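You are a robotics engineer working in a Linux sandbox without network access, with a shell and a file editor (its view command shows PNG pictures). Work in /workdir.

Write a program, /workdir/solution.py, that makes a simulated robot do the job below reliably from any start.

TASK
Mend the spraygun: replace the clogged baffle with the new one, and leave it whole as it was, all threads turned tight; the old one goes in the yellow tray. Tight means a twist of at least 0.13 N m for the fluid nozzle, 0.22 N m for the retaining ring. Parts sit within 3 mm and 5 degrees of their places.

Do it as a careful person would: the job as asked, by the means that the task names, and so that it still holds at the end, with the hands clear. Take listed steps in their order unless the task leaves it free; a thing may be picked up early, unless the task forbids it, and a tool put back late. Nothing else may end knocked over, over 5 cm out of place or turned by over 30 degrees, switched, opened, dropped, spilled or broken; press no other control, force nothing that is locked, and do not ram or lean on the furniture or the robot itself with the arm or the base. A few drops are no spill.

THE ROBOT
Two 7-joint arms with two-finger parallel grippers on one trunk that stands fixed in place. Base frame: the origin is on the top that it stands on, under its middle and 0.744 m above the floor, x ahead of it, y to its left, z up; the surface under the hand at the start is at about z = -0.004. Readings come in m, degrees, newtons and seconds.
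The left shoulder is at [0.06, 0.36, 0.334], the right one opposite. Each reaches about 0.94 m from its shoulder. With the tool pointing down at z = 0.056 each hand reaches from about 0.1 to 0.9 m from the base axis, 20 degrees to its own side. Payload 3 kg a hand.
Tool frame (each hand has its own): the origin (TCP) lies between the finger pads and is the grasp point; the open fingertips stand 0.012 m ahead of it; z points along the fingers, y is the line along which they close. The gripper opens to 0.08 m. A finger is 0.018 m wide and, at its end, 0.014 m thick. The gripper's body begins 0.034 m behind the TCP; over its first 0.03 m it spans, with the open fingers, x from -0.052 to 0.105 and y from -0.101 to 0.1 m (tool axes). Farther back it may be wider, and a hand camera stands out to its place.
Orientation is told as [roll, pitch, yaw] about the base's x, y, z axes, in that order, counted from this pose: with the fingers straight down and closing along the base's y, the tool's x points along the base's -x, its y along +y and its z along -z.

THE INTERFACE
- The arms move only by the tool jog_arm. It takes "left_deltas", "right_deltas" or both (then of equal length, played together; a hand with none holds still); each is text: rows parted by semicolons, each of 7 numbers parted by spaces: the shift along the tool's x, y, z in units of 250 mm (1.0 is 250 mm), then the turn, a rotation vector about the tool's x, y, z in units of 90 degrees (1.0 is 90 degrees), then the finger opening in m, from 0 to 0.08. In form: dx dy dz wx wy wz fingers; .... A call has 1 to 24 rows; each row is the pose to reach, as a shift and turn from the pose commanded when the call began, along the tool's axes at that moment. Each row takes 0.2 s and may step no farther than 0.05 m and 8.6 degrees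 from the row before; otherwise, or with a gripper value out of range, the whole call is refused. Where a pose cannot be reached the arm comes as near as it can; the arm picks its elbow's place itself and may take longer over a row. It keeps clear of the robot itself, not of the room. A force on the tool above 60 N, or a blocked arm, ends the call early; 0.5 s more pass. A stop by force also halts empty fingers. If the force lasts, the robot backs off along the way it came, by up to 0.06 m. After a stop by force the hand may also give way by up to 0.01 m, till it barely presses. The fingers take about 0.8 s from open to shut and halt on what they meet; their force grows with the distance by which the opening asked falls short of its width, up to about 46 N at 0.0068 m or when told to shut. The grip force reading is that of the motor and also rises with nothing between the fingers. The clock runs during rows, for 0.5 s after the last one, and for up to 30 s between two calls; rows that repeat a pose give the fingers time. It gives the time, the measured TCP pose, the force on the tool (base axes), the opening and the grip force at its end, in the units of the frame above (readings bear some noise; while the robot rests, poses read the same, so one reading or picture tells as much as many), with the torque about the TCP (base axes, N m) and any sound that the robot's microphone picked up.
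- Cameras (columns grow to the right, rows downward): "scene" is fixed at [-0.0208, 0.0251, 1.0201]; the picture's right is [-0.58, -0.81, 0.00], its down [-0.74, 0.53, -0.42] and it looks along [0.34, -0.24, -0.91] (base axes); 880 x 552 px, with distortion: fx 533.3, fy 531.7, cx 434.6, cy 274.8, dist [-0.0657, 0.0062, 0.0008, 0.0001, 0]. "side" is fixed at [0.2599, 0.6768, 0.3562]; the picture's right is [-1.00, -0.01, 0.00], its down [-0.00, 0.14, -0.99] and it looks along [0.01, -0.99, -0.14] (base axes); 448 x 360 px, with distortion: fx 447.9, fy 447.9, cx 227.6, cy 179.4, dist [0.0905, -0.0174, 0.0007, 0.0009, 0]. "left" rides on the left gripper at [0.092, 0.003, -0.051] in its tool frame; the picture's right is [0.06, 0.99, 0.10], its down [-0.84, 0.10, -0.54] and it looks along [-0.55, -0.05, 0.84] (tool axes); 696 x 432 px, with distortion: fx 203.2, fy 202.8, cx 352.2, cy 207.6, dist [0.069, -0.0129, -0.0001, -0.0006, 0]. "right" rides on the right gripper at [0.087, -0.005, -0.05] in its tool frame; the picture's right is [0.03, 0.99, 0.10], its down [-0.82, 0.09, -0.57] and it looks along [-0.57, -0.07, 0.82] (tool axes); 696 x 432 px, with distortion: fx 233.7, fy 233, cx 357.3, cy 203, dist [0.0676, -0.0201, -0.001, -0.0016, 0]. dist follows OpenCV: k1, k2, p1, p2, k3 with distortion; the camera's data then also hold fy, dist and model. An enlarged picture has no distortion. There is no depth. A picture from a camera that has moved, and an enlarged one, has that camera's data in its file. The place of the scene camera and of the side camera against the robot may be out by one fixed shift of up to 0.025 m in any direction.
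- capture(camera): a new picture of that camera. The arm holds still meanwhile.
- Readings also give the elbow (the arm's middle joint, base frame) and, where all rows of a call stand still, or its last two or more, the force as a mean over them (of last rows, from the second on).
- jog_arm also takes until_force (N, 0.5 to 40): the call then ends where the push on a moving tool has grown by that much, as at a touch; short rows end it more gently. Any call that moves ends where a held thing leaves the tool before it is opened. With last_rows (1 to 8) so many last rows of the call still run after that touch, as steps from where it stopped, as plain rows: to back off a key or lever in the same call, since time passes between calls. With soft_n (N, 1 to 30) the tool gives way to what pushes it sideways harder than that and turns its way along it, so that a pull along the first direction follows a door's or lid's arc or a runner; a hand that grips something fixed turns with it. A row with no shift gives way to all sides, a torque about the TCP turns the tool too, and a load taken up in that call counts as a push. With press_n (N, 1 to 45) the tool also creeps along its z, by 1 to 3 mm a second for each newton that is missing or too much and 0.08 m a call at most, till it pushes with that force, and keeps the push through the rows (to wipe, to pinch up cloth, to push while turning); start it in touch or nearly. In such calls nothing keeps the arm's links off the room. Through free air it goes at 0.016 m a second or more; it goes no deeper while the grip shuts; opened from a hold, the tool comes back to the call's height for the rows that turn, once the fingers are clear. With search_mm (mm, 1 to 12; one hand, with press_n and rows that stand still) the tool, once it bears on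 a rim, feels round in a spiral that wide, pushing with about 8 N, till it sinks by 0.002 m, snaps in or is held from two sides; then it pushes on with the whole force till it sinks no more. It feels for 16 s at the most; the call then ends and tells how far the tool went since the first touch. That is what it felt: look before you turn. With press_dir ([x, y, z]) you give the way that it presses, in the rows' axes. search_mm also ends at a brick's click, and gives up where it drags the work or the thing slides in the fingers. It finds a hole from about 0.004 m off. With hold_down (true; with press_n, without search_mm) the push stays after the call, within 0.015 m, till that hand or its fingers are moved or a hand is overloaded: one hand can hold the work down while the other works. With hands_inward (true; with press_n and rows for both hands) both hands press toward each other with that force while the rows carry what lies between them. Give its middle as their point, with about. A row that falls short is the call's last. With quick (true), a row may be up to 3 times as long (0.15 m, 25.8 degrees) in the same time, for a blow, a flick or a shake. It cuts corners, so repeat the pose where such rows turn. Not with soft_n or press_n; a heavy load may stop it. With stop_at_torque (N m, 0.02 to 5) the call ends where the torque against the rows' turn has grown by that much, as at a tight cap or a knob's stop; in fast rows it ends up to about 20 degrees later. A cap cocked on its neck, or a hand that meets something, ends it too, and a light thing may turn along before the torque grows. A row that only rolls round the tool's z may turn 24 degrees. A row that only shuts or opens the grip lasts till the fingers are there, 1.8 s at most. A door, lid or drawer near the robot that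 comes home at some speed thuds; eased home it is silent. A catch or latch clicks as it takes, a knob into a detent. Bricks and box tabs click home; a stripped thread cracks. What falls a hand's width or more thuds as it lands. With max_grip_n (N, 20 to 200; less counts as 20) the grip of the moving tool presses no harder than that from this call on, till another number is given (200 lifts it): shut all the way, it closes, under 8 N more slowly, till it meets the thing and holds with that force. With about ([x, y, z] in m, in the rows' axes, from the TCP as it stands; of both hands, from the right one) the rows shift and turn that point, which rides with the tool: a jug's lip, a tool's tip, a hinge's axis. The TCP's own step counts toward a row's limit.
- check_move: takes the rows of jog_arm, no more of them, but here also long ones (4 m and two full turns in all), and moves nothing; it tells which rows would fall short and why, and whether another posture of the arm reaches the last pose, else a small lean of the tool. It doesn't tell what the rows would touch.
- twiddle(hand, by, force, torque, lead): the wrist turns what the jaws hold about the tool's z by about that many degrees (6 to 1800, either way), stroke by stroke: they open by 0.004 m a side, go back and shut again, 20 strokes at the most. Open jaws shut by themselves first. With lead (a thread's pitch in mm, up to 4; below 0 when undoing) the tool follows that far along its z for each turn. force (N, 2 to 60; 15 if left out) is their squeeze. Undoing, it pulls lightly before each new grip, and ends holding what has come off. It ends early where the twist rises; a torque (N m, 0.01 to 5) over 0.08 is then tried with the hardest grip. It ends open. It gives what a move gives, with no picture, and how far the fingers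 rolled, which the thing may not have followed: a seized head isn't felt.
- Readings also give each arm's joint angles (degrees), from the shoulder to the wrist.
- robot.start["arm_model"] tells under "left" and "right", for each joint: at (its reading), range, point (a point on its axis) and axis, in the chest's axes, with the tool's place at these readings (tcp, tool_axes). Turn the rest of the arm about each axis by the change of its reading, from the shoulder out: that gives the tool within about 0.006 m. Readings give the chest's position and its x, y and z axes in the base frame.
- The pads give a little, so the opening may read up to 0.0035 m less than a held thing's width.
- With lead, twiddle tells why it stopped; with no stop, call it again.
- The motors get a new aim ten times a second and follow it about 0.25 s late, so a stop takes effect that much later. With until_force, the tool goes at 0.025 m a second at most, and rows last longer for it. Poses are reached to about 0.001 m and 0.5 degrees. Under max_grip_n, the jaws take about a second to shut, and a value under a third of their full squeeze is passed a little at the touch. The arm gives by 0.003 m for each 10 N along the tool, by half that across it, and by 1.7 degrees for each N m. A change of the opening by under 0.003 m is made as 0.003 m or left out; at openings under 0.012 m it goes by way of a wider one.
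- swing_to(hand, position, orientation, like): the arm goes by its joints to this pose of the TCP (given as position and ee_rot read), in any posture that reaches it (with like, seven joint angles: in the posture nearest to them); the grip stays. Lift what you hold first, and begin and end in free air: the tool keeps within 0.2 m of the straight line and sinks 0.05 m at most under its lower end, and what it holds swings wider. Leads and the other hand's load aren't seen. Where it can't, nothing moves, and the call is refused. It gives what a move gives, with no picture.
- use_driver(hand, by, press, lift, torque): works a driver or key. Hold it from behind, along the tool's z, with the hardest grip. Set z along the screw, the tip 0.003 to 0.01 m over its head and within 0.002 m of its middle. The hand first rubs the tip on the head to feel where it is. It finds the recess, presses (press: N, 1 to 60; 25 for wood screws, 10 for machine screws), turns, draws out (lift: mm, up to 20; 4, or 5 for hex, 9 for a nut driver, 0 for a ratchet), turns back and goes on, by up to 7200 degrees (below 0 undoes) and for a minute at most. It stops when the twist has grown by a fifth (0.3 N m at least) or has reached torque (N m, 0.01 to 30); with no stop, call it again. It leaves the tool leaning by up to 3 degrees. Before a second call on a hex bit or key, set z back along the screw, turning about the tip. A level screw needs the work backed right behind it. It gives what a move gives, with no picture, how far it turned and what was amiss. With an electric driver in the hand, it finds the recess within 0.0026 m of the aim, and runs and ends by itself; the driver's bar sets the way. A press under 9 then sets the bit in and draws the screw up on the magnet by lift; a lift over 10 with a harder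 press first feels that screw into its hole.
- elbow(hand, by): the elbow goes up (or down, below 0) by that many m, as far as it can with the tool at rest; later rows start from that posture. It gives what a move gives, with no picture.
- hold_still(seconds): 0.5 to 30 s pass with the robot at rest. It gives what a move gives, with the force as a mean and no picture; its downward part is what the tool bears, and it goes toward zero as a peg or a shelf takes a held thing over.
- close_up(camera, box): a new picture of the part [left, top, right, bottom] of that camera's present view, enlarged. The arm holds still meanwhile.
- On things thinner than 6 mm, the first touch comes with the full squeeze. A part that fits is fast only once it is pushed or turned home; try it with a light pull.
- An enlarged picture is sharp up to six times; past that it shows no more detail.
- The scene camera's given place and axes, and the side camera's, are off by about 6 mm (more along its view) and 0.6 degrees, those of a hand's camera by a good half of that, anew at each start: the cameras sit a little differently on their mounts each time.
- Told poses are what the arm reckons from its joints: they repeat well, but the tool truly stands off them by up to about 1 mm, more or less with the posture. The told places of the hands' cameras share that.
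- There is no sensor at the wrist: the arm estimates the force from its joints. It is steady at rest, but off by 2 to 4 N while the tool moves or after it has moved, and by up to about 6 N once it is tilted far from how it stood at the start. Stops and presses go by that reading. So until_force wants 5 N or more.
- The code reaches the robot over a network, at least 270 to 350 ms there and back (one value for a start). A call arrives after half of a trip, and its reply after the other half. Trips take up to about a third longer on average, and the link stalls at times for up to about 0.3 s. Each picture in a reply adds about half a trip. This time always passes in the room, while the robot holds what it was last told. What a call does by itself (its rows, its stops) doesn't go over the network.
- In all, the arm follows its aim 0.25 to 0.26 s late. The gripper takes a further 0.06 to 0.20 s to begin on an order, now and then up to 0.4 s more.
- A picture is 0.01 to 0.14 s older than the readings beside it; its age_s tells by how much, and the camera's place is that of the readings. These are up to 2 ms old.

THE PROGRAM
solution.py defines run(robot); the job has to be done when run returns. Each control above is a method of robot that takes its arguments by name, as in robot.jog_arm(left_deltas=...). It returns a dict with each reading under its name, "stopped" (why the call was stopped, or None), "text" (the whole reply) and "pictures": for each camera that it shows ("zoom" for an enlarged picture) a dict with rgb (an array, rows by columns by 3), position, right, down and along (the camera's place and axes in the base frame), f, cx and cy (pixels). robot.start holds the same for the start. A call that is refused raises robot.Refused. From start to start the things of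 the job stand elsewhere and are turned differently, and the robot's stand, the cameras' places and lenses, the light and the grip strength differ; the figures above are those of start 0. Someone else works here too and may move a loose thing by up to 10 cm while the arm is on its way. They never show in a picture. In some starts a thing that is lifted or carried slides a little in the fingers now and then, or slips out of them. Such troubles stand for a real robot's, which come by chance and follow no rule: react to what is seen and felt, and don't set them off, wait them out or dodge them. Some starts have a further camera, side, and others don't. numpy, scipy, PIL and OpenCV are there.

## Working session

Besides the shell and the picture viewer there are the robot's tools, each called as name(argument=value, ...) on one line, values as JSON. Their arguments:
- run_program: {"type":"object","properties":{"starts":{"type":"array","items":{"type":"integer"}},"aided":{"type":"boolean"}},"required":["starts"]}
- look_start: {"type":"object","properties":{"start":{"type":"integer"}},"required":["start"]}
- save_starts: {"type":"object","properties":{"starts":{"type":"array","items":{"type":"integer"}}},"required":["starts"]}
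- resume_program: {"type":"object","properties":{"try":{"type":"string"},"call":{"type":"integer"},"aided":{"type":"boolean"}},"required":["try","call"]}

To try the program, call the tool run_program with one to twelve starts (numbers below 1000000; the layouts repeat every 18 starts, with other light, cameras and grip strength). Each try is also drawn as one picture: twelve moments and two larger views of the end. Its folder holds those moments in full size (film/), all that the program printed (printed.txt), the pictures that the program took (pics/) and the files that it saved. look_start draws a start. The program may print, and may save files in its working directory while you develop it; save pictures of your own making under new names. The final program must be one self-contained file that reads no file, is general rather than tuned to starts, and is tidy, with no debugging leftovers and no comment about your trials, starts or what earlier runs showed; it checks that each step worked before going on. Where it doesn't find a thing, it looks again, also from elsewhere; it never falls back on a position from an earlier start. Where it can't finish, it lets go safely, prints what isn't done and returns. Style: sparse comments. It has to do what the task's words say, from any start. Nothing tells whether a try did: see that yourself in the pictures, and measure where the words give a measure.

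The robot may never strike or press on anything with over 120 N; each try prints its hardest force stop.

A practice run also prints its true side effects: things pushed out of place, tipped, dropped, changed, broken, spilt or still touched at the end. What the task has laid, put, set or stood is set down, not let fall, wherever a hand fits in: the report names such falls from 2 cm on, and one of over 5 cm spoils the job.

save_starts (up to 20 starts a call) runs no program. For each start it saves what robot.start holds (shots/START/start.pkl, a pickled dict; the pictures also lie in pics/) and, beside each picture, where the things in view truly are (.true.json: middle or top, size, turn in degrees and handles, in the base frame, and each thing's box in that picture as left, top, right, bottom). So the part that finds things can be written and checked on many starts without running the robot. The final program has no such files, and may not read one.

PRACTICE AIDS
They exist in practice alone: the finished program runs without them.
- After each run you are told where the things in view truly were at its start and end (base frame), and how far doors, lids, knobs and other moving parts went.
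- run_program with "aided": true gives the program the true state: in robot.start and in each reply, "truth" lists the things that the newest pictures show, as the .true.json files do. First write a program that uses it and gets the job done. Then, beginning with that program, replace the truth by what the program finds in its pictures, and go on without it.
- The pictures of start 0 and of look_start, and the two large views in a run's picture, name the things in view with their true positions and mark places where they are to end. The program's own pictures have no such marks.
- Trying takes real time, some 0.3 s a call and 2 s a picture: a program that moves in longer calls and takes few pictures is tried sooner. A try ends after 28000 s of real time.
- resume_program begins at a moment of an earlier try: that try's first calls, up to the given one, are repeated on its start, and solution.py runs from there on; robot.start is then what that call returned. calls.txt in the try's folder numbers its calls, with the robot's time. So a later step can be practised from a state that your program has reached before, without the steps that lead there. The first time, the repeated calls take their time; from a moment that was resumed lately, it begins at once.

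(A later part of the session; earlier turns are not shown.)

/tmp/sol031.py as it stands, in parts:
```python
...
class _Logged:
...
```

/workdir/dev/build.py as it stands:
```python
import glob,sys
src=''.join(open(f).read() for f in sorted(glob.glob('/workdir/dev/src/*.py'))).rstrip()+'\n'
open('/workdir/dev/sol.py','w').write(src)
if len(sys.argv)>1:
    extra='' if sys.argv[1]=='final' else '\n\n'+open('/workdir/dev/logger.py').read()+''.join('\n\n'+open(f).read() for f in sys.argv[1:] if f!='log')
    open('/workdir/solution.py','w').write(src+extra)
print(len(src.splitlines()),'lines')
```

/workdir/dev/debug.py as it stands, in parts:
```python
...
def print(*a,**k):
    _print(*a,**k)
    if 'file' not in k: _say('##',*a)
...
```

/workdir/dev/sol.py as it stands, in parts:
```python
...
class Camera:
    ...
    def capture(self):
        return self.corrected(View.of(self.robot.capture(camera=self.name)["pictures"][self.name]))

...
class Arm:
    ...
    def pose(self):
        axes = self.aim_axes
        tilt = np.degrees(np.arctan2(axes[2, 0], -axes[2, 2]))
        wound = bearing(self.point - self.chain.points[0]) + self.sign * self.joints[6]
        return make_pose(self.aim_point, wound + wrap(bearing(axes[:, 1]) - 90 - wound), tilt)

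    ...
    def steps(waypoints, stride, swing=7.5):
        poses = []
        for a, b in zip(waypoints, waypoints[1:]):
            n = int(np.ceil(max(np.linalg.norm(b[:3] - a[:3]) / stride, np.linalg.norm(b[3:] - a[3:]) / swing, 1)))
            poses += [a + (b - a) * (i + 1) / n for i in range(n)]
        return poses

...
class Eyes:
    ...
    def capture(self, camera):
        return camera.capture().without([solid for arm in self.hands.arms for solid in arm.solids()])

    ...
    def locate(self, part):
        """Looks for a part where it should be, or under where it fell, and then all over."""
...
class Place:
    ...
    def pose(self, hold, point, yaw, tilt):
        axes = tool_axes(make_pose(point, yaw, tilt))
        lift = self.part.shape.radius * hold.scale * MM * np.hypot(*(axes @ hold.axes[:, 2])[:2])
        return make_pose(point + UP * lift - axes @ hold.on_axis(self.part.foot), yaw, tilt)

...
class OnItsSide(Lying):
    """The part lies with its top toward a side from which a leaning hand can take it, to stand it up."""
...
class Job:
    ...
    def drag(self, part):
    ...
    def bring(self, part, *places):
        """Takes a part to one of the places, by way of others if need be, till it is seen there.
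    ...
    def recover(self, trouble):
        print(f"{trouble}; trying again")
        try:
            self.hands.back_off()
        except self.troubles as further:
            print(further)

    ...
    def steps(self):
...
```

```bash
cd /workdir && cat dev/logger.py dev/drop.py; cat dev/src/f_hands.py
```

```text
import pickle as _pickle, traceback as _tb
_CAP=800
class _Logged:
    def __init__(s,robot):
        s._r=robot; s.start=robot.start; s.Refused=robot.Refused; s.n=0; s.f=open('log.pkl','wb'); s._put('start',{},robot.start)
    def _put(s,name,kw,r):
        if isinstance(r,dict):
            r=dict(r); r['pictures']={c:{**p,'rgb':cv2.imencode('.png',p['rgb'])[1]} for c,p in r.get('pictures',{}).items()}
        _pickle.dump((name,kw,r),s.f); s.f.flush()
    def note(s,tag,**kw): s._put('note',kw,tag)
    def __getattr__(s,name):
        def call(**kw):
            s.n+=1
            if s.n>_CAP or __import__('time').process_time()>600: raise RuntimeError('debug cap')
            try: r=getattr(s._r,name)(**kw)
            except s.Refused as e:
                s._put(name,kw,'REFUSED '+str(e)); print('REFUSED',name,e); raise
            s._put(name,kw,r); s.last=r; return r
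        return call
_run=globals().get('run')
def run(robot):
    _run(_Logged(robot))
_CAP=1100
_rng=[None]; _due=[None]; _drops=[0]; _lift=Job.lift
def _lift2(self,arm,part,hold,way):
    if _rng[0] is None: _rng[0]=np.random.default_rng(int(abs(_R[0].start['left_position'][1])*1e5+abs(_R[0].start['pictures']['scene']['position'][1])*1e5)+_SALT)
    _due[0]=_rng[0].uniform(0.04,0.36) if _drops[0]<3 and _rng[0].random()<_PROB.get(part.name,0.3) else None
    return _lift(self,arm,part,hold,way)
Job.lift=_lift2
_SALT=0; _PROB={'fluid nozzle':0.5}
def _jog(s,**kw):
    call=_Logged.__getattr__(s,'jog_arm'); k='left' if 'left_deltas' in kw else 'right'
    R=np.array([[float(v) for v in r.split()] for r in kw[k+'_deltas'].split(';')])
    if R[-1,6]>0: _due[0]=None
    if _due[0] is not None:
        d=np.cumsum(np.linalg.norm(np.diff(np.vstack([[0,0,0],R[:,:3]]),axis=0),axis=1))*.25
        if d[-1]<_due[0]: _due[0]-=d[-1]
        else:
            j=int(np.argmax(d>=_due[0])); R=R[:j+3].copy(); R=np.vstack([R]+[R[-1]]*(j+3-len(R))); R[j:,6]=s.last[k+'_grip_width']+.006 if k+'_grip_width' in s.last else .055
            _due[0]=None; _drops[0]+=1
            r=call(**{k+'_deltas':'; '.join(' '.join('%.6f'%v for v in x) for x in R)}); _say('INJECTED DROP',np.array(r[k+'_position'])*1000)
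            r=call(**{k+'_deltas':'0 0 0 0 0 0 0'}); r=dict(r); r['stopped']='the held thing left the tool'; return r
    return call(**kw)
_Logged.jog_arm=_jog
# ---------------------------------------------------------------- moving among the things

LOOKOUTS = [(0.40, 0.40, 0.45, -100, 12), (0.42, 0.24, 0.43, -150, 10), (0.32, 0.26, 0.43, -35, 15)]
ASIDE, READY = (0.30, 0.66, 0.46, 6, 0), (0.38, 0.06, 0.44, -88, 0)
HIGH = 0.42
YAWS = range(0, 360, 15)
TILTS = (0, -10, 10, -18, 20, -26, 30, 40, 48)
AMPLE, SCANT = 0.02, 0.003
EASY, HOPELESS = 90, 600


def way_to(pose, rise, back):
    """From a hover along the fingers, then straight down to the pose."""
    above = shifted(pose, UP * rise)
    return [shifted(above, -back * tool_axes(pose)[:, 2]), above, pose]


def gaps(clouds, solids):
    """How near each cloud of points comes to any of the solids."""
    middles = clouds.mean(1)
    reach = np.linalg.norm(clouds[0] - middles[0], axis=1).max() + AMPLE
    least = np.full(len(clouds), AMPLE)
    for solid in solids:
        near = (solid.distance(middles) < reach) & (least > -AMPLE)
        if near.any():
            least[near] = np.minimum(least[near], solid.distance(clouds[near]).min(1))
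    return least


def crowding(room):
    return 120 * max(0, 1 - room / AMPLE) ** 2


class Hands:
    """Both arms; one works while the other stands aside."""

    def __init__(self, robot, bench):
        readings = dict(robot.start)
        self.bench = bench
        self.arms = [Arm(robot, side, readings) for side in ("left", "right")]
        self.working = self.arms[0]
        self.failures = []
        self.random = np.random.default_rng(0)
        self.ready = {arm: arm.chain.upright(arm.mirrored(READY)).q for arm in self.arms}
        self.frame = {arm: PEDESTALS + KEPT_CLEAR + [
            Solid.rod(*ends, radius + 0.012)
            for ends, radius in zip(other.chain.upright(other.mirrored(ASIDE)).links, Chain.RADII)]
            for arm, other in (self.arms, self.arms[::-1])}

    def room(self, arm, poses, opening, solids, hold=None):
        """The hand's clearance at each pose; the fingers need much less of it."""
        points, axes = np.array(poses)[:, None, :3], np.array([tool_axes(pose).T for pose in poses])
        solids, hand = solids + MAST + self.frame[arm], points + HAND_SKIN @ axes
        least = [2 * (hand[..., 2].min(1) - self.bench.table), gaps(hand, solids),
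                 3 * gaps(points + finger_skin(opening) @ axes, solids)]
        if hold:
            least.append(gaps(points + hold.world(hold.shape.skin[::4]) @ axes, solids))
        return np.min(least, axis=0)

    def slack(self, arm, postures, solids):
        """The arm's clearance in each posture; there is none where it misses its pose."""
        links = np.array([posture.links for posture in postures])
        balls = np.linspace(links[:, 2:, 0], links[:, 2:, 1], 4, axis=2)
        shoulder = np.linalg.norm(balls[..., None, :] - links[:, None, None, 0], axis=-1).min(-1) - 0.085
        apart = np.min([shoulder, balls[..., 2] - self.bench.table]
                       + [solid.distance(balls) for solid in solids + MAST + self.frame[arm]], axis=0)
        return np.minimum((apart.min(2) - Chain.RADII[2:]).min(1), [-posture.miss or 1 for posture in postures])

    def sees(self, arm, pose, point, solids):
        ahead = (point - pose[:3]) @ tool_axes(pose)
        if not (0.035 < ahead[2] < 0.21 and np.hypot(*ahead[:2]) < 0.8 * ahead[2]):
            return False
        eye = arm.camera.told_at(pose[:3], tool_axes(pose)).origin
        return gaps(point + np.outer(np.linspace(0.15, 1, 25), eye - point)[None], solids + MAST)[0] > 0.006

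    def doubt(self, arm, pose):
        """What it costs to be near a pose that has let the arm down before."""
        offsets = [(pose - failed) / [0.03, 0.03, 0.05, 40, 20] for other, failed in self.failures if other is arm]
        return sum(20 * np.exp(-offset[:3] @ offset[:3]) + 60 * np.exp(-offset @ offset) for offset in offsets)

    def ranked(self, arm, ways, opening, skip, target, each=3, least=SCANT):
        """(cost, way) of the best few ways for each tilt that have the least room asked, the cheapest first."""
        ways = [[make_pose(pose[:3], *arm.unwound(way[-1])[3:]) for pose in way] for way in ways]
        if not ways:
            return []
        solids, kept = self.bench.solids(skip), []
        rooms = self.room(arm, np.vstack(ways), opening, solids).reshape(len(ways), -1).min(1)
        rated = [(way[0][4] ** 2 / 20 + ((way[0][3] - arm.chain.easy_yaw(way[-1])) / 40) ** 2 + crowding(room)
                  + 50 * (not self.sees(arm, way[0], target, solids)) + self.doubt(arm, way[-1]), way)
                 for room, way in zip(rooms, ways) if room > least]
        for cost, way in sorted(rated, key=lambda item: item[0]):
            if cost < HOPELESS and sum(abs(other[0][4] - way[0][4]) < 2 and total < cost + 20
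                                       for total, other in kept) < each:
                postures = self.from_ready(arm, self.ready[arm], way)
                slack, spare = self.slack(arm, postures, solids).min(), min(posture.spare for posture in postures)
                if slack > least:
                    kept.append((cost + crowding(slack) + max(0, 7 - spare) ** 2, way))
        kept.sort(key=lambda item: item[0])
        return [(cost, way) for i, (cost, way) in enumerate(kept)
                if sum(abs(other[0][4] - way[0][4]) < 2 for _, other in kept[:i]) < each]

    def lack(self, arm, q, start, route, way, opening, solids, hold):
        """How much clearance a route lacks, and the joint angles at its end."""
        poses = np.array([start] + arm.steps([start, *route], 0.022, 12))
        covered = np.r_[0, np.cumsum(np.linalg.norm(np.diff(poses[:, :3], axis=0), axis=1))]
        postures = arm.chain.trace(q, [*poses, *way[1:]])
        slack = self.slack(arm, postures, solids)
        lack = 5 * max(0, -slack[-len(way):].min())
        for room in (self.room(arm, poses, opening, solids, hold), slack[:len(poses)]):
            ramps = np.minimum(room[0] + 0.04 * covered, max(room[-1], SCANT) + 0.04 * (covered[-1] - covered))
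            lack += np.maximum(np.minimum(ramps, AMPLE) - SCANT - room, 0).sum()
        return lack, postures[len(poses) - 1].q

    def routes(self, arm, q, start, way, opening, load=None, hold=None):
        """Clear routes to the start of a way, each with the joint angles there.

        Routes that go up, across and down are tried first; then the least bad one is varied.
        """
        solids, goal = self.bench.solids([load]), way[0]
        low = max(start[2], goal[2])
        plain = [np.array([at_height(pose, z) for pose in (start, (start + goal) / 2, goal)] + [goal])
                 for z in [low] + [z for z in (0.13, 0.24, 0.3, 0.37) if z > low + 0.02]]
        plain.append(np.linspace(start, goal, 5)[1:])
        best, least = None, np.inf
        for _ in range(120):
            if plain:
                route = plain.pop(0)
            else:
                route = best.copy()
                change = self.random.normal(0, self.random.uniform(0.3, 1.5), 5) * [0.05, 0.05, 0.05, 25, 8]
                route[:3] += np.outer(self.random.uniform(-0.5, 1, 3).clip(0), change)
                route[:3, 2] = np.minimum(route[:3, 2], max(low, HIGH))
            lack, end = self.lack(arm, q, start, route, way, opening, solids, hold)
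            if not lack:
                yield list(route), end
            elif lack < least or best is None:
                best, least = route, lack
            if best is None and not plain:
                return

    def go(self, arm, way, onward=None, part=None, hold=None):
        """Goes to the start of a way if the robot can follow it, and can then carry the part along the way onward.

        Gives the way that cannot be followed, if any.
        """
        failing = way
        routes = self.routes(arm, arm.joints, arm.pose, way, arm.width, arm.load, arm.load and arm.load.hold)
        for route, q in islice(routes, 2):
            if arm.can_follow(route + way[1:]):
                failing = onward
                if not onward or any(arm.can_follow(route + more + onward[1:]) for more, _ in
                                     islice(self.routes(arm, q, way[0], onward, part.width * MM, part, hold), 2)):
                    return arm.move(*route, stride=0.025 if arm.load else 0.04)
        return failing

    def travel(self, arm, way, *onward):
        """Tells whether the arm got there; if need be, it starts anew from its ready posture."""
        self.use(arm)
        failing = self.go(arm, way, *onward)
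        if failing and arm.point[2] < HIGH:
            self.send(arm, READY)
            failing = self.go(arm, way, *onward)
        if failing:
            self.failures.append((arm, failing[-1]))
        return not failing

    def send(self, arm, left_pose):
        """Takes an arm to a high pose given for the left one, or to its mirror image."""
        pose = arm.mirrored(left_pose)
        if arm.point[2] < HIGH and all(self.go(arm, [arm.mirrored(READY)]) for _ in range(4)):
            raise Trouble(f"the {arm.side} arm found no way up")
        q = self.ready[arm] if left_pose is READY else arm.chain.upright(pose).q
        return np.abs(arm.joints - q).max() < 8 or arm.swing(pose, q)

    def from_ready(self, arm, q, way):
        return arm.chain.trace(q, arm.steps([arm.mirrored(READY), way[0]], 0.07, 35) + way)[-len(way):]

    def choose_postures(self):
        """Swivels each ready posture so that the arm has room at the gun's head, even if it drifts."""
        swivels, head = np.arange(-90, 91, 30), self.bench.head.body.middle
        for arm in self.arms:
            way = way_to(make_pose(head, arm.chain.easy_yaw(head)), 0.03, 0.03)
            options = [arm.chain.upright(arm.mirrored(READY), swivel).q for swivel in swivels]
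            slacks = [self.slack(arm, self.from_ready(arm, q, way), self.bench.solids()).min() for q in options]
            worth = np.minimum(ndimage.minimum_filter(slacks, 3), 0.03) - 1e-4 * np.abs(swivels)
            self.ready[arm] = options[worth.argmax()]

    def use(self, arm):
        other = self.arms[arm is self.arms[0]]
        if arm is not self.working or other.point[2] > HIGH:
            self.send(other, ASIDE)
        self.working = arm
        if arm.point[2] > HIGH:
            self.send(arm, READY)

    def switching(self, arm):
        return 35 * (arm is not self.working and self.working.point[2] < HIGH)

    def rise(self):
        for arm in self.arms:
            if arm.point[2] < HIGH + 0.01:
                arm.move(at_height(arm.pose, HIGH + 0.02))

    def viewpoint(self, point, solids, arms):
        options = [(np.inf, None, None)]
        for back in (0.07, 0.13, 0.19):
            for arm in sorted(arms, key=lambda other: other is not self.working):
                extra = 300 * (back - 0.07) + self.switching(arm)
                if all(option[0] > extra for option in options):
                    ways = [way_to(make_pose(point, yaw, tilt), 0, back)[:1] for yaw in YAWS for tilt in (0, -20, 25)]
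                    ways = [way for way in ways if self.sees(arm, way[0], point, solids)]
                    options += [(cost + extra, arm, way) for cost, way in self.ranked(arm, ways, arm.width, (), point, 1)]
        return min(options, key=lambda option: option[0])[1:]

    def peer_at(self, point, skip, arms):
        """Brings the camera of one of the arms to where it sees a point from near; gives that arm."""
        solids = self.bench.solids(skip)
        for arm in arms:
            if self.sees(arm, arm.pose, point, solids):
                return arm
        for _ in range(5):
            arm, way = self.viewpoint(point, solids, arms)
            if arm is None or self.travel(arm, way):
                return arm
        return None

    def back_off(self):
        """After trouble: frees the working hand from whatever it is at."""
        arm = self.working
        if not arm.load:
            arm.open(max(arm.width + 0.012, 0.03))
        solids, hold = self.bench.solids([arm.load]), arm.load and arm.load.hold
        ends = [arm.pose] + [shifted(arm.pose, 0.06 * way) for way in (UP, -arm.axes[:, 2])]
        rooms = self.room(arm, ends, arm.width, solids, hold)
        if rooms[0] < AMPLE or arm.point[2] < 0.05:
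            arm.follow([ends[1 + rooms[1:].argmax()]], 0.008)
```

```bash
cd /workdir && cat dev/src/e_bench.py
```

```text
# ---------------------------------------------------------------- the bench

CELL = 0.002
NECK_HEIGHT, BLOCK_HEIGHT, PLATE_HEIGHT = 0.137, 0.014, 0.005
GUN_BOXES = [((back * MM, -half * MM, low * MM), (front * MM, half * MM, high * MM)) for back, front, half, low, high in (
    (17, 129, 42, 0, 5), (54, 93, 19, 0, 74), (65, 80, 26, 0, 26), (-28, 43, 12, 20, 108), (-53, 0, 9, 45, 122),
    (0, 96, 10, 20, 104), (0, 128, 10, 20, 66), (0, 161, 8, 25, 48))]
TRAY_SIZE, TRAY_FLOOR = np.array([0.126, 0.096, 0.024]), 0.004
EASEL_RUN, EASEL_RISE, EASEL_DEPTH = 0.362, 0.627, 0.46


def plan_grid(centre, half_x, half_y, z):
    xs, ys = (middle + np.arange(-half, half, CELL) for middle, half in zip(centre, (half_x, half_y)))
    return grid(xs, ys, [z]).reshape(len(xs), len(ys), 3)


def work_area(z):
    return plan_grid((0.3, 0), 0.46, 0.66, z)


def smoothed(plan, sigma):
    return cv2.GaussianBlur(plan.astype(np.float32), (0, 0), sigma / CELL)


def peaks(plan, points, apart, least):
    """(height, point) of a map's peaks, the highest first."""
    tops = (plan == ndimage.maximum_filter(plan, 2 * round(apart / CELL) + 1)) & (plan > least)
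    return sorted(zip(plan[tops], points[tops]), key=lambda peak: -peak[0])


class Bench:
    """What stands on the table, as far as it has been seen."""

    def __init__(self):
        self.table, self.scale = 0.0, 1.05
        self.gun = self.tray = None
        self.easel, self.tins = [], []
        self.ring = Part("retaining ring", RING_SHAPE, BLUE, 38.5, tip=11, seat=-7, leans=(0, 90, 180),
                         thread=Thread(1.25, 4.5, 0.22))
        self.cap = Part("air cap", CAP_SHAPE, BRASS, 24.4, tip=5.5, seat=10.3, period=180,
                        leans=(0, 95, 135, 180))
        self.nozzle = Part("fluid nozzle", NOZZLE_SHAPE, STEEL, 16.8, tip=11.8, foot=8.7, seat=1.6, period=30,
                           leans=(95, 133, 53), thread=Thread(1.0, 2.7, 0.13))
        self.old, self.new = (Part(name, BAFFLE_SHAPE, colour, 24.7, tip=2.2, period=30, leans=(0, 90), grip=25)
                              for name, colour in (("clogged baffle", RED), ("new baffle", WHITE)))
        self.parts = [self.ring, self.cap, self.nozzle, self.old, self.new]
        self.head = Part("gun's head", Shape.stack((CAP_SHAPE, self.cap.seat), (RING_SHAPE, self.ring.seat)), BLUE,
                         period=180)
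        self.block = Part("nozzle rest", BLOCK_SHAPE, WOOD, period=180)

    def seat(self, part, gun=None):
        gun = gun or self.gun
        return Body(part.shape, gun.on_axis(part.seat), self.head.body.axes, self.scale)

    def cap_turn(self, body):
        return wrap(body.yaw - self.head.body.yaw, 180)

    def on_gun(self, body):
        return level_gap(body.middle, self.gun.origin) < 0.02 and abs(body.middle[2] - self.gun.origin[2]) < 0.07

    def fitted(self):
        return [part for part in self.parts if part.body and self.on_gun(part.body)]

    def stacked(self, part):
        """A part, and those that stand on it or under it."""
        return [other for other in self.parts if other.body and level_gap(other.body.middle, part.body.middle) < 0.014
                and self.on_gun(other.body) == self.on_gun(part.body)]

    def in_tray(self, point, margin=0.0):
        return self.tray is not None and np.all(np.abs((point - self.tray.centre) @ self.tray.axes)[:2]
                                                < TRAY_SIZE[:2] / 2 - margin)

    def gun_solids(self):
        foot = self.gun.origin - UP * NECK_HEIGHT * self.scale
        return [Solid.between(*box, foot, self.gun.axes, self.scale) for box in GUN_BOXES] + [
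            Solid.post(self.gun.on_axis(-30), 0.016 * self.scale, 0.028 * self.scale)]

    def block_solids(self):
        top = self.block.body
        return [Solid.between((-0.027, -0.018, -BLOCK_HEIGHT), (0.027, 0.018, -0.001), top.origin, top.axes,
                              self.scale)] if top else []

    def posts(self, parts):
        return [Solid.post(part.body.on_axis(part.shape.low), (part.shape.radius - 1) * self.scale * MM,
                           (part.shape.high - part.shape.low - 2) * self.scale * MM, part.body.axes)
                for part in parts if part.body]

    def solids(self, skip=()):
        """What a hand must keep clear of, but for the robot itself."""
        return ((self.gun_solids() if self.gun else []) + self.block_solids() + self.easel + self.tins
                + [self.tray] * bool(self.tray) + self.posts(part for part in self.parts if part not in skip))

    def crampedness(self, point):
        """Grows as tall things, or the table's edge behind the robot, come nearer to a point."""
        apart = [solid.distance(point + UP * 0.08) for solid in self.gun_solids() + self.easel + MAST + KEPT_CLEAR]
        return np.log(np.exp(-np.array(apart + [point[0] + 0.05]) / 0.04).sum())

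    def ways_out(self, part):
        """The shifts along the table that nothing blocks, and that leave a part less cramped."""
        skin, middle = part.body.world(part.shape.creases[0]) + UP * 0.002, part.body.middle
        solids, shifts = self.solids([part]) + MAST + PEDESTALS, []
        for direction in range(0, 360, 15):
            path = np.outer(np.arange(7) * 0.01, heading(direction))
            free = np.cumprod(gaps(skin + path[1:, None], solids) > 0).sum()
            if free > 1 and self.crampedness(middle + path[free]) < self.crampedness(middle):
                shifts.append(path[free])
        return shifts

    def floor(self, point):
        """The point on the table, or on the low thing there, under a point."""
        tops = [self.table + TRAY_FLOOR * self.in_tray(point)]
        tops += [solid.centre[2] + solid.half[2] for solid in self.gun_solids()[:1] + self.block_solids()
                 if solid.distance(np.array([*point[:2], solid.centre[2]])) < 0]
        return np.array([*point[:2], max(tops)])

    def lies(self, part, point):
        """The ways in which a part can rest at about a point."""
        if part is self.block:
            return part.resting(np.array([*point[:2], self.table + BLOCK_HEIGHT * self.scale]), self.scale)
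        bodies = part.resting(self.floor(point), self.scale)
        for rest in (self.block, self.new, self.old):
            if part is self.nozzle and rest.body and level_gap(rest.body.origin, point) < 0.03:
                bodies[:0] = part.spun(Body(part.shape, rest.body.on_axis(rest.shape.high - part.foot), scale=self.scale))
        return [body for body in bodies if not self.on_gun(body)]

    def head_places(self, views):
        """Where blue and brass lie together in the most views."""
        points = work_area(self.table + (NECK_HEIGHT + 0.017) * self.scale)
        plans = []
        for view in views:
            tones = view.tones(points)
            plans.append(np.sqrt(smoothed(BLUE.mask(tones), 0.014) * smoothed(BRASS.mask(tones), 0.014)))
        spread = [ndimage.maximum_filter(np.minimum(plan, 0.2), round(0.09 / CELL)) for plan in plans]
        found = [(height, point, i) for i, plan in enumerate(plans)
                 for height, point in peaks((plan == ndimage.maximum_filter(plan, 21)) * (plan > 0.08)
                                            * (plan + sum(spread) - spread[i]), points, 0.02, 0.08)]
        return sorted(found, key=lambda item: -item[0])

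    def likely_places(self, part, views):
        """Patches of a part's colour and size that stand out on most sides."""
        radius = part.shape.radius * self.scale * MM
        points = work_area(self.table + 0.01)
        known = [other.body.middle for other in self.parts + [self.block] if other.body and other is not part]
        tall = (self.easel[:1] + self.tins + self.gun_solids()[1:] + MAST + PEDESTALS
                + self.posts(other for other in self.parts if other is not part))
        found = []
        for i, view in enumerate(views):
            plan, coloured = np.log(view.sample(points) + np.float32(15)), part.colour.mask(view.tones(points))
            sides = []
            for side in map(heading, range(0, 360, 30)):
                def at(share, layer):
                    return np.roll(layer, np.rint(side[:2] * share * radius / CELL).astype(int), (0, 1))
                sides.append(np.max([np.abs(at(share, plan) - at(1.7, plan)).max(-1) * at(share, coloured)
                                     * (at(1.7, plan)[..., 1] > 3) for share in (0.3, 0.8)], axis=0))
            score = smoothed(np.sort(np.minimum(sides, 0.4), axis=0)[1:7].mean(0), CELL)
            clutter = view.without(tall).sample(points).max(-1) == 0
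            for height, point in peaks(score * np.where(clutter, 0.3, 1), points, 1.5 * radius, 0.03)[:20]:
                taken = (any(np.linalg.norm(point - other) < 0.018 for other in known)
                         or part is self.block and self.in_tray(point, -0.025))
                far = max(0, level_gap(point, (part.body or self.gun).origin) - 0.25)
                found.append((height * 0.3 ** taken / (1 + 8 * far), point, i))
        return sorted(((height + 0.5 * sum(other[0] for other in found if other[2] != i and level_gap(other[1], point) < 0.02),
                        point, i) for height, point, i in found), key=lambda item: -item[0])

    def find_gun(self, head, views):
        """The gun points from its head toward the dark plate of its stand."""
        plate = grid(np.linspace(0.022, 0.124, 18), np.linspace(-0.039, 0.039, 14), [PLATE_HEIGHT - NECK_HEIGHT])
        yaws = np.arange(0, 360, 2.0)
        points = np.array([head.origin + plate * head.scale @ turn(UP * yaw).T for yaw in yaws])
        tones = [view.without(MAST + FOOTPLATES + PEDESTALS).tones(points) for view in views]
        score = sum(DARK.mask(t).mean(1) - BARE.mask(t).mean(1) for t in tones)
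        yaw = yaws[np.argmax(ndimage.gaussian_filter1d(score, 2, mode="wrap"))]
        to_horns = wrap(head.yaw - yaw, 180)
        self.gun = Body(NECK_SHAPE, head.origin, turn(UP * (yaw + to_horns * (abs(to_horns) < 20))), head.scale)

    def find_tray(self, views, near=None):
        z = self.table + TRAY_SIZE[2] / 2
        points = work_area(z) if near is None else plan_grid(near, 0.22, 0.22, z)
        tones = [view.tones(points) for view in views]
        yellow = np.mean([cv2.morphologyEx(YELLOW.mask(t).astype(np.float32), cv2.MORPH_CLOSE, np.ones((7, 7)))
                          for t in tones], axis=0)
        bare = np.mean([BARE.mask(t) for t in tones], axis=0, dtype=np.float32)
        steps = np.arange(-48, 49) * CELL
        offsets = grid(steps, steps, [0]).reshape(97, 97, 3)
        best = (0.3, None)
        for yaw in range(0, 180, 4):
            outside = Solid((0, 0, 0), (*TRAY_SIZE[:2] / 2, 1), turn(UP * yaw), 0.012).distance(offsets)
            inner = np.clip(0.5 - outside / 0.012, 0, 1)
            rim = np.clip(1 - np.abs(outside - 0.014) / 0.008, 0, 1)
            score = (cv2.filter2D(yellow, -1, (inner - rim) / inner.sum())
                     - cv2.filter2D(bare, -1, 0.5 * inner / inner.sum()))
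            cell = np.unravel_index(score.argmax(), score.shape)
            if score[cell] > best[0]:
                best = (score[cell], Solid(points[cell], TRAY_SIZE / 2, turn(UP * yaw), 0.012, wall=0.006))
        self.tray = best[1] or self.tray
        return best[1] is not None

    def find_easel(self, views):
        """Fits the leaning sheet of the leaflet, starting from straight edges on the table."""
        rim = along_edges([(-0.5, 0, 0), (0.5, 0, 0), (0.5, EASEL_RUN, EASEL_RISE), (-0.5, EASEL_RUN, EASEL_RISE)], 0.06)
        face = grid(np.linspace(-0.47, 0.47, 9), np.linspace(0.05, 0.95, 6)) @ [[1, 0, 0], [0, EASEL_RUN, EASEL_RISE]]
        points = plan_grid(self.gun.origin, 0.6, 0.6, self.table)
        sheets = []
        for view in views:
            plan = cv2.cvtColor(view.sample(points), cv2.COLOR_RGB2GRAY)
            for line in cv2.createLineSegmentDetector(scale=0.5).detect(plan)[0].reshape(-1, 2, 2):
                a, b = points[0, 0] + np.c_[line[:, ::-1], [0, 0]] * CELL
                along = unit(b - a) * np.sign(np.cross(b - a, a - self.gun.origin)[2])
                if 0.08 < level_gap(a, b) < 0.5 and abs(wrap(bearing(along) - self.gun.yaw, 180)) < 40:
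                    sheets += [((a + b) / 2 + along * shift, turn(UP * bearing(along)), width)
                               for width in np.arange(0.38, 0.465, 0.012) for shift in np.arange(-0.2, 0.2, 0.01)
                               if abs(shift) < (width - level_gap(a, b)) / 2 + 0.02]
        if not sheets:
            return
        origins, axes, widths = (np.array(column) for column in zip(*sheets))
        rims, tangents, faces = (np.einsum("nij,mj->nmi", axes, p) * widths[:, None, None] for p in (*rim, face))
        score = 0
        for view in views:
            edges, open_view = Edges(view), view.without(MAST + PEDESTALS + FOOTPLATES)
            field = edges.field * (cv2.erode(open_view.rgb.max(-1), np.ones((7, 7))) > 0)[..., None]
            uv, normals = edges.outline(origins[:, None] + rims, tangents)
            codes = view.sample(origins[:, None] + rims, cv2.GaussianBlur(field, (0, 0), 2))
            tones = open_view.tones(origins[:, None] + faces)
            score += 7 * widths * (codes * direction_code(normals[..., 0], normals[..., 1])).sum(-1).mean(1)
            score += 0.2 * (tones[..., 2] > 1.25).mean(1) - 0.3 * BARE.mask(tones).mean(1)
        if score.max() > 0.3:
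            self.set_easel(*sheets[score.argmax()])

    def set_easel(self, origin, axes, width):
        slope = axes @ turn(X_AXIS * np.degrees(np.arctan2(EASEL_RISE, EASEL_RUN)))
        self.easel = [Solid.between((-0.52, -0.02, -0.25), (0.52, 0.73, 0.01), origin, slope, width),
                      Solid.between((-0.52, 0.25, 0), (0.52, EASEL_DEPTH, 0.45), origin, axes, width)]

    def find_tins(self, views):
        """A tin shows as a big patch of blue."""
        points = plan_grid(self.gun.origin, 0.7, 0.7, self.table + 0.09)
        plans = [smoothed(BLUE.mask(view.without(self.easel[:1] + MAST + FOOTPLATES).tones(points)), 0.045)
                 for view in views]
        self.tins = [Solid.post(self.floor(point), 0.075, 0.14)
                     for _, point in peaks(np.max(plans, axis=0), points, 0.1, 0.1)
                     if level_gap(point, self.gun.origin) > 0.35]

    def free_spots(self, views):
        """Bare places on the table near the gun."""
        points = plan_grid(self.gun.origin, 0.3, 0.3, self.table)
        bare = np.mean([smoothed(BARE.mask(view.tones(points)), 0.02) ** 4 for view in views], axis=0)
        points, bare = points[::8, ::8].reshape(-1, 3), bare[::8, ::8].ravel()
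        bare *= np.linalg.norm((points - self.gun.origin)[:, :2], axis=1) < 0.3
        return points[bare >= min(0.5, 0.7 * bare.max())]
```

```bash
cd /workdir && cat > dev/t_dragsim.py <<'EOF'
_CAP=900
def run(robot):
    robot=_R[0]=_Logged(robot); J=Job(robot); B=J.bench; S=J.steps()
    def tr(q):
        robot.capture(camera=J.hands.working.side)
        t=[t for t in robot.last['truth'] if t['name']==q.name]
        if not t:
            robot.capture(camera='scene'); t=[t for t in robot.last['truth'] if t['name']==q.name]
        return t[0] if t else None
    def study(q,n=2):
        for _ in range(n):
            try:
                J.eyes.locate(q); a=q.body
                J.drag(q); b=q.body; arm=J.hands.working; pose=arm.pose
                J.eyes.locate(q); c=q.body
                print('DRAG',q.name,'lean %.0f->%.0f'%(a.lean,c.lean),'yaw %.0f tilt %.0f'%tuple(pose[3:]),'meant',(b.middle-a.middle)[:2]*1000,'got',(c.middle-a.middle)[:2]*1000,'call',robot.n)
            except J.troubles as t: J.recover(t)
    S[0][1](); S[1][1](); study(B.new); S[2][1](); study(B.ring); S[3][1](); study(B.cap)
    class Side(OnItsSide):
        pass
    J.bring(B.nozzle,OnItsSide(J.eyes,B.nozzle,0)); study(B.nozzle)
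EOF
python3 dev/build.py dev/debug.py dev/t_dragsim.py
```

```text
2288 lines
```

run_program(starts=[162,165,171,167], aided=true)

```text
start 162: the program ran to its end; ended at 675 s after 245 calls; force stops 0; side effects: none; picture: runs/041_start162/film.png
truly, at the start (base frame, m): baffle middle [0.107, -0.232, 0.002], turned -63.0 degrees; air cap middle [0.299, 0.026, 0.159], turned -87.0 degrees; retaining ring middle [0.299, 0.026, 0.138], turned -87.0 degrees; yellow tray top [0.174, -0.162, 0.0], turned 98.0 degrees; leaflet middle [0.584, -0.147, 0.135], turned -100.0 degrees; cleaner tin middle [0.653, 0.422, 0.056], turned -46.0 degrees
truly, at the end (base frame, m): baffle middle [0.119, -0.192, 0.002], turned -63.0 degrees; air cap middle [0.496, 0.225, 0.012], turned -42.0 degrees; fluid nozzle middle [0.414, 0.31, 0.006], turned 49.0 degrees; retaining ring middle [0.497, 0.337, 0.008], turned 134.0 degrees; clogged baffle middle [0.299, 0.026, 0.139], turned -87.0 degrees; yellow tray top [0.174, -0.161, 0.0], turned 98.0 degrees; cleaner tin middle [0.653, 0.422, 0.056], turned -46.0 degrees
DRAG new baffle lean 1->1 yaw -135 tilt -18 meant [10.6 39.5] got [12.8 40.1] call 80
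DRAG new baffle lean 0->0 yaw -60 tilt -20 meant [0. 0.] got [-0.3  0.5] call 82
DRAG retaining ring lean 1->1 yaw -60 tilt -0 meant [ 0.1 60. ] got [ 2.2 58.4] call 122
DRAG retaining ring lean 0->1 yaw -45 tilt 0 meant [ 0.1 59.9] got [ 0.1 57.1] call 132
DRAG air cap lean 0->0 yaw -60 tilt 0 meant [-0.6 60.1] got [0.5 0.8] call 174
DRAG air cap lean 0->0 yaw -60 tilt 0 meant [-0.  60.1] got [0.2 1.1] call 189
DRAG fluid nozzle lean 94->94 yaw -45 tilt 0 meant [29.6 52.2] got [5.3 2.8] call 230
DRAG fluid nozzle lean 94->94 yaw -45 tilt 0 meant [29.5 52. ] got [2.3 4. ] call 245

start 165: the program ran to its end; ended at 750 s after 250 calls; force stops 0; side effects: none; picture: runs/041_start165/film.png
truly, at the start (base frame, m): baffle middle [0.077, -0.154, 0.003], turned 100.0 degrees; air cap middle [0.258, 0.016, 0.162], turned -92.0 degrees; retaining ring middle [0.258, 0.016, 0.141], turned -92.0 degrees; yellow tray top [0.257, -0.326, 0.002], turned -84.0 degrees; leaflet middle [0.534, -0.023, 0.121], turned -106.0 degrees; yellow tray middle [0.257, -0.326, 0.01], turned -84.0 degrees
truly, at the end (base frame, m): baffle middle [0.112, -0.185, 0.003], turned 99.0 degrees; air cap middle [0.389, 0.332, 0.014], turned -47.0 degrees; fluid nozzle middle [0.367, 0.374, 0.009], turned -73.0 degrees; retaining ring middle [0.406, 0.387, 0.01], turned 118.0 degrees; clogged baffle middle [0.258, 0.016, 0.141], turned -92.0 degrees; yellow tray top [0.257, -0.326, 0.002], turned -84.0 degrees; cleaner tin middle [0.617, 0.403, 0.057], turned -99.0 degrees; leaflet middle [0.534, -0.023, 0.121], turned -106.0 degrees
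DRAG new baffle lean 1->1 yaw -120 tilt -10 meant [ 43.2 -42. ] got [ 35.  -31.6] call 78
DRAG new baffle lean 1->1 yaw -120 tilt -10 meant [0. 0.] got [0.  0.1] call 80
DRAG retaining ring lean 1->1 yaw 105 tilt -0 meant [-15.5  58. ] got [-15.2  56.8] call 120
DRAG retaining ring lean 1->1 yaw -30 tilt -0 meant [15.6 58. ] got [15.3 55.5] call 133
DRAG air cap lean 0->0 yaw 105 tilt 0 meant [-16.   57.1] got [-16.9  56.4] call 172
DRAG air cap lean 0->0 yaw -45 tilt -0 meant [-8.4 28.8] got [ 0.5 -0.7] call 190
DRAG fluid nozzle lean 53->53 yaw 120 tilt 0 meant [29.2 51.3] got [29.2 51.5] call 237
DRAG fluid nozzle lean 53->53 yaw -75 tilt 0 meant [15.6 57.6] got [12.3 45.7] call 250

start 171: the program ran to its end; ended at 814 s after 285 calls; force stops 0; side effects: none; picture: runs/041_start171/film.png
truly, at the start (base frame, m): baffle middle [0.133, -0.043, -0.005], turned -151.0 degrees; air cap middle [0.199, 0.091, 0.155], turned -91.0 degrees; retaining ring middle [0.199, 0.091, 0.134], turned -91.0 degrees; yellow tray top [0.077, -0.167, -0.006], turned 23.0 degrees; leaflet middle [0.393, -0.173, 0.117], turned -84.0 degrees; cleaner tin middle [0.541, 0.517, 0.055], turned -99.0 degrees
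truly, at the end (base frame, m): baffle middle [0.142, -0.072, -0.005], turned -152.0 degrees; air cap middle [0.441, 0.12, 0.006], turned -107.0 degrees; fluid nozzle middle [0.406, 0.261, -0.001], turned -167.0 degrees; retaining ring middle [0.451, 0.273, 0.002], turned 78.0 degrees; clogged baffle middle [0.2, 0.091, 0.135], turned -91.0 degrees; yellow tray top [0.077, -0.167, -0.006], turned 23.0 degrees; cleaner tin middle [0.541, 0.517, 0.055], turned -99.0 degrees
DRAG new baffle lean 1->1 yaw -165 tilt -0 meant [ 15.1 -57.8] got [  3.1 -15.4] call 92
DRAG new baffle lean 1->1 yaw -165 tilt -0 meant [ 15.1 -57.3] got [  3.4 -13.5] call 105
DRAG retaining ring lean 0->1 yaw -60 tilt -0 meant [29.9 52. ] got [27.6 49.3] call 150
DRAG retaining ring lean 1->1 yaw 105 tilt -0 meant [29.9 51.9] got [28.2 50. ] call 165
DRAG air cap lean 0->0 yaw -60 tilt 0 meant [29.9 51.9] got [ 44.9 -63.2] call 212
DRAG air cap lean 0->0 yaw -60 tilt -0 meant [-0.3 59.7] got [0.3 6.5] call 225
DRAG fluid nozzle lean 94->94 yaw 105 tilt 0 meant [14.9 57.1] got [ 9.4 51.1] call 266
DRAG fluid nozzle lean 94->94 yaw -45 tilt 20 meant [28.4 52.1] got [3.1 1.8] call 285

start 167: the program ran to its end; ended at 894 s after 334 calls; force stops 0; side effects: none; picture: runs/041_start167/film.png
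truly, at the start (base frame, m): baffle middle [0.257, -0.075, 0.0], turned 80.0 degrees; air cap middle [0.297, -0.081, 0.158], turned -87.0 degrees; retaining ring middle [0.297, -0.081, 0.137], turned -87.0 degrees; yellow tray top [0.276, -0.318, -0.001], turned -124.0 degrees; leaflet middle [0.503, -0.167, 0.137], turned -84.0 degrees
truly, at the end (base frame, m): baffle middle [0.338, 0.003, 0.0], turned 56.0 degrees; air cap middle [0.171, 0.155, 0.011], turned -72.0 degrees; fluid nozzle middle [0.231, 0.158, 0.004], turned -24.0 degrees; retaining ring middle [0.281, 0.207, 0.007], turned 118.0 degrees; clogged baffle middle [0.297, -0.081, 0.138], turned -87.0 degrees; yellow tray top [0.276, -0.318, -0.001], turned -124.0 degrees; leaflet middle [0.503, -0.167, 0.137], turned -84.0 degrees; yellow tray middle [0.276, -0.318, 0.007], turned -124.0 degrees; cleaner tin middle [0.599, 0.299, 0.061], turned -30.0 degrees
DRAG new baffle lean 1->90 yaw 165 tilt 40 meant [-59.8  -0.1] got [154.   58.9] call 100
the new baffle was not found; trying again
DRAG retaining ring lean 0->1 yaw 105 tilt -0 meant [ 0.1 60. ] got [ 0.7 57. ] call 214
DRAG retaining ring lean 1->1 yaw 120 tilt -0 meant [29.9 51.9] got [28.1 51.2] call 224
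DRAG air cap lean 0->0 yaw 105 tilt 0 meant [-0.4 59.3] got [-0.4 16.1] call 265
DRAG air cap lean 0->0 yaw 120 tilt 0 meant [15.8 57. ] got [15.2 54.4] call 275
DRAG fluid nozzle lean 95->94 yaw 105 tilt 0 meant [29.8 51.4] got [21.7 39.4] call 312
DRAG fluid nozzle lean 94->133 yaw -75 tilt 10 meant [24.8 42.9] got [ 112.3 -144.8] call 334
```

```bash
cd /workdir && for s in 162 171 167; do echo == $s; grep -E "TOUCH|DRAG" runs/041_start$s/debug.txt | cut -c1-170; done
```

```text
== 162
[75] feel left TOUCH [-0.1 -0.8  4.1] [ 0.8 -1.1  2.4]
[80] ## DRAG new baffle lean 1->1 yaw -135 tilt -18 meant [10.6 39.5] got [12.8 40.1] call 80
[82] ## DRAG new baffle lean 0->0 yaw -60 tilt -20 meant [0. 0.] got [-0.3  0.5] call 82
[108] feel left TOUCH [-0.  -0.1  8.9] [ 1.4 -0.8  1.7]
[122] ## DRAG retaining ring lean 1->1 yaw -60 tilt -0 meant [ 0.1 60. ] got [ 2.2 58.4] call 122
[132] ## DRAG retaining ring lean 0->1 yaw -45 tilt 0 meant [ 0.1 59.9] got [ 0.1 57.1] call 132
[155] feel left TOUCH [ 0.3 -0.3  9.2] [ 1.6 -0.9  1.2]
[164] feel left TOUCH [ 0.4 -0.1  5.2] [ 0.5 -0.9  2.4]
[174] ## DRAG air cap lean 0->0 yaw -60 tilt 0 meant [-0.6 60.1] got [0.5 0.8] call 174
[179] feel left TOUCH [-0.  -0.2  5.6] [ 0.6 -0.4 -0.1]
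[189] ## DRAG air cap lean 0->0 yaw -60 tilt 0 meant [-0.  60.1] got [0.2 1.1] call 189
[211] feel left TOUCH [0.3 0.2 9.6] [-0.2 -1.6  1.2]
[220] feel left TOUCH [ 0.4 -0.3  4.8] [ 1.  -0.8  2. ]
[230] ## DRAG fluid nozzle lean 94->94 yaw -45 tilt 0 meant [29.6 52.2] got [5.3 2.8] call 230
[235] feel left TOUCH [0.5 0.  5.2] [ 1.3 -2.   2.3]
[245] ## DRAG fluid nozzle lean 94->94 yaw -45 tilt 0 meant [29.5 52. ] got [2.3 4. ] call 245
== 171
[83] feel left TOUCH [ 0.3 -0.1  4.4] [ 4.2 -0.5  2.6]
[92] ## DRAG new baffle lean 1->1 yaw -165 tilt -0 meant [ 15.1 -57.8] got [  3.1 -15.4] call 92
[97] feel left TOUCH [ 0.4 -0.6  4.1] [3.3 0.3 1.6]
[105] ## DRAG new baffle lean 1->1 yaw -165 tilt -0 meant [ 15.1 -57.3] got [  3.4 -13.5] call 105
[135] feel right TOUCH [-0.6 -0.7  7.8] [0.8 0.2 1.2]
[150] ## DRAG retaining ring lean 0->1 yaw -60 tilt -0 meant [29.9 52. ] got [27.6 49.3] call 150
[165] ## DRAG retaining ring lean 1->1 yaw 105 tilt -0 meant [29.9 51.9] got [28.2 50. ] call 165
[190] feel right TOUCH [0.1 0.  8.7] [ 0.6 -0.3  1.5]
[212] ## DRAG air cap lean 0->0 yaw -60 tilt 0 meant [29.9 51.9] got [ 44.9 -63.2] call 212
[217] feel left TOUCH [0.3 0.2 4.7] [-0.1  0.3  1.7]
[225] ## DRAG air cap lean 0->0 yaw -60 tilt -0 meant [-0.3 59.7] got [0.3 6.5] call 225
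[243] feel right TOUCH [ 0.  0. -8.] [ 1.2 -0.4  0.6]
[254] feel right TOUCH [-0.3  0.3  7.5] [ 0.3 -1.6  0.9]
[263] feel right TOUCH [0.4 0.6 4.8] [ 0.7 -0.7  1.2]
[266] ## DRAG fluid nozzle lean 94->94 yaw 105 tilt 0 meant [14.9 57.1] got [ 9.4 51.1] call 266
[275] feel left TOUCH [ 1.3 -0.1  4.4] [0.6 1.4 1.2]
[285] ## DRAG fluid nozzle lean 94->94 yaw -45 tilt 20 meant [28.4 52.1] got [3.1 1.8] call 285
== 167
[100] ## DRAG new baffle lean 1->90 yaw 165 tilt 40 meant [-59.8  -0.1] got [154.   58.9] call 100
[202] feel right TOUCH [-0.1  0.9  9. ] [-0.1  0.5 -0.8]
[214] ## DRAG retaining ring lean 0->1 yaw 105 tilt -0 meant [ 0.1 60. ] got [ 0.7 57. ] call 214
[224] ## DRAG retaining ring lean 1->1 yaw 120 tilt -0 meant [29.9 51.9] got [28.1 51.2] call 224
[248] feel right TOUCH [0.4 0.8 9. ] [ 0.7 -1.7  0.7]
[257] feel right TOUCH [0.4 0.6 4.5] [ 0.3 -0.3 -0.2]
[265] ## DRAG air cap lean 0->0 yaw 105 tilt 0 meant [-0.4 59.3] got [-0.4 16.1] call 265
[270] feel right TOUCH [-0.3  0.8  4.5] [ 2.1 -0.6 -0.2]
[275] ## DRAG air cap lean 0->0 yaw 120 tilt 0 meant [15.8 57. ] got [15.2 54.4] call 275
[289] feel right TOUCH [ 0.  0. -8.] [ 0.7 -0.7 -1.6]
[300] feel right TOUCH [-0.2  0.3  7.5] [ 0.2 -1.4 -1.9]
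[309] feel right TOUCH [0.2 0.4 4.2] [ 0.1 -1.7 -1.8]
[312] ## DRAG fluid nozzle lean 95->94 yaw 105 tilt 0 meant [29.8 51.4] got [21.7 39.4] call 312
[321] feel left TOUCH [0.2 0.3 4. ] [0.1 2.3 1.7]
[334] ## DRAG fluid nozzle lean 94->133 yaw -75 tilt 10 meant [24.8 42.9] got [ 112.3 -144.8] call 334
```

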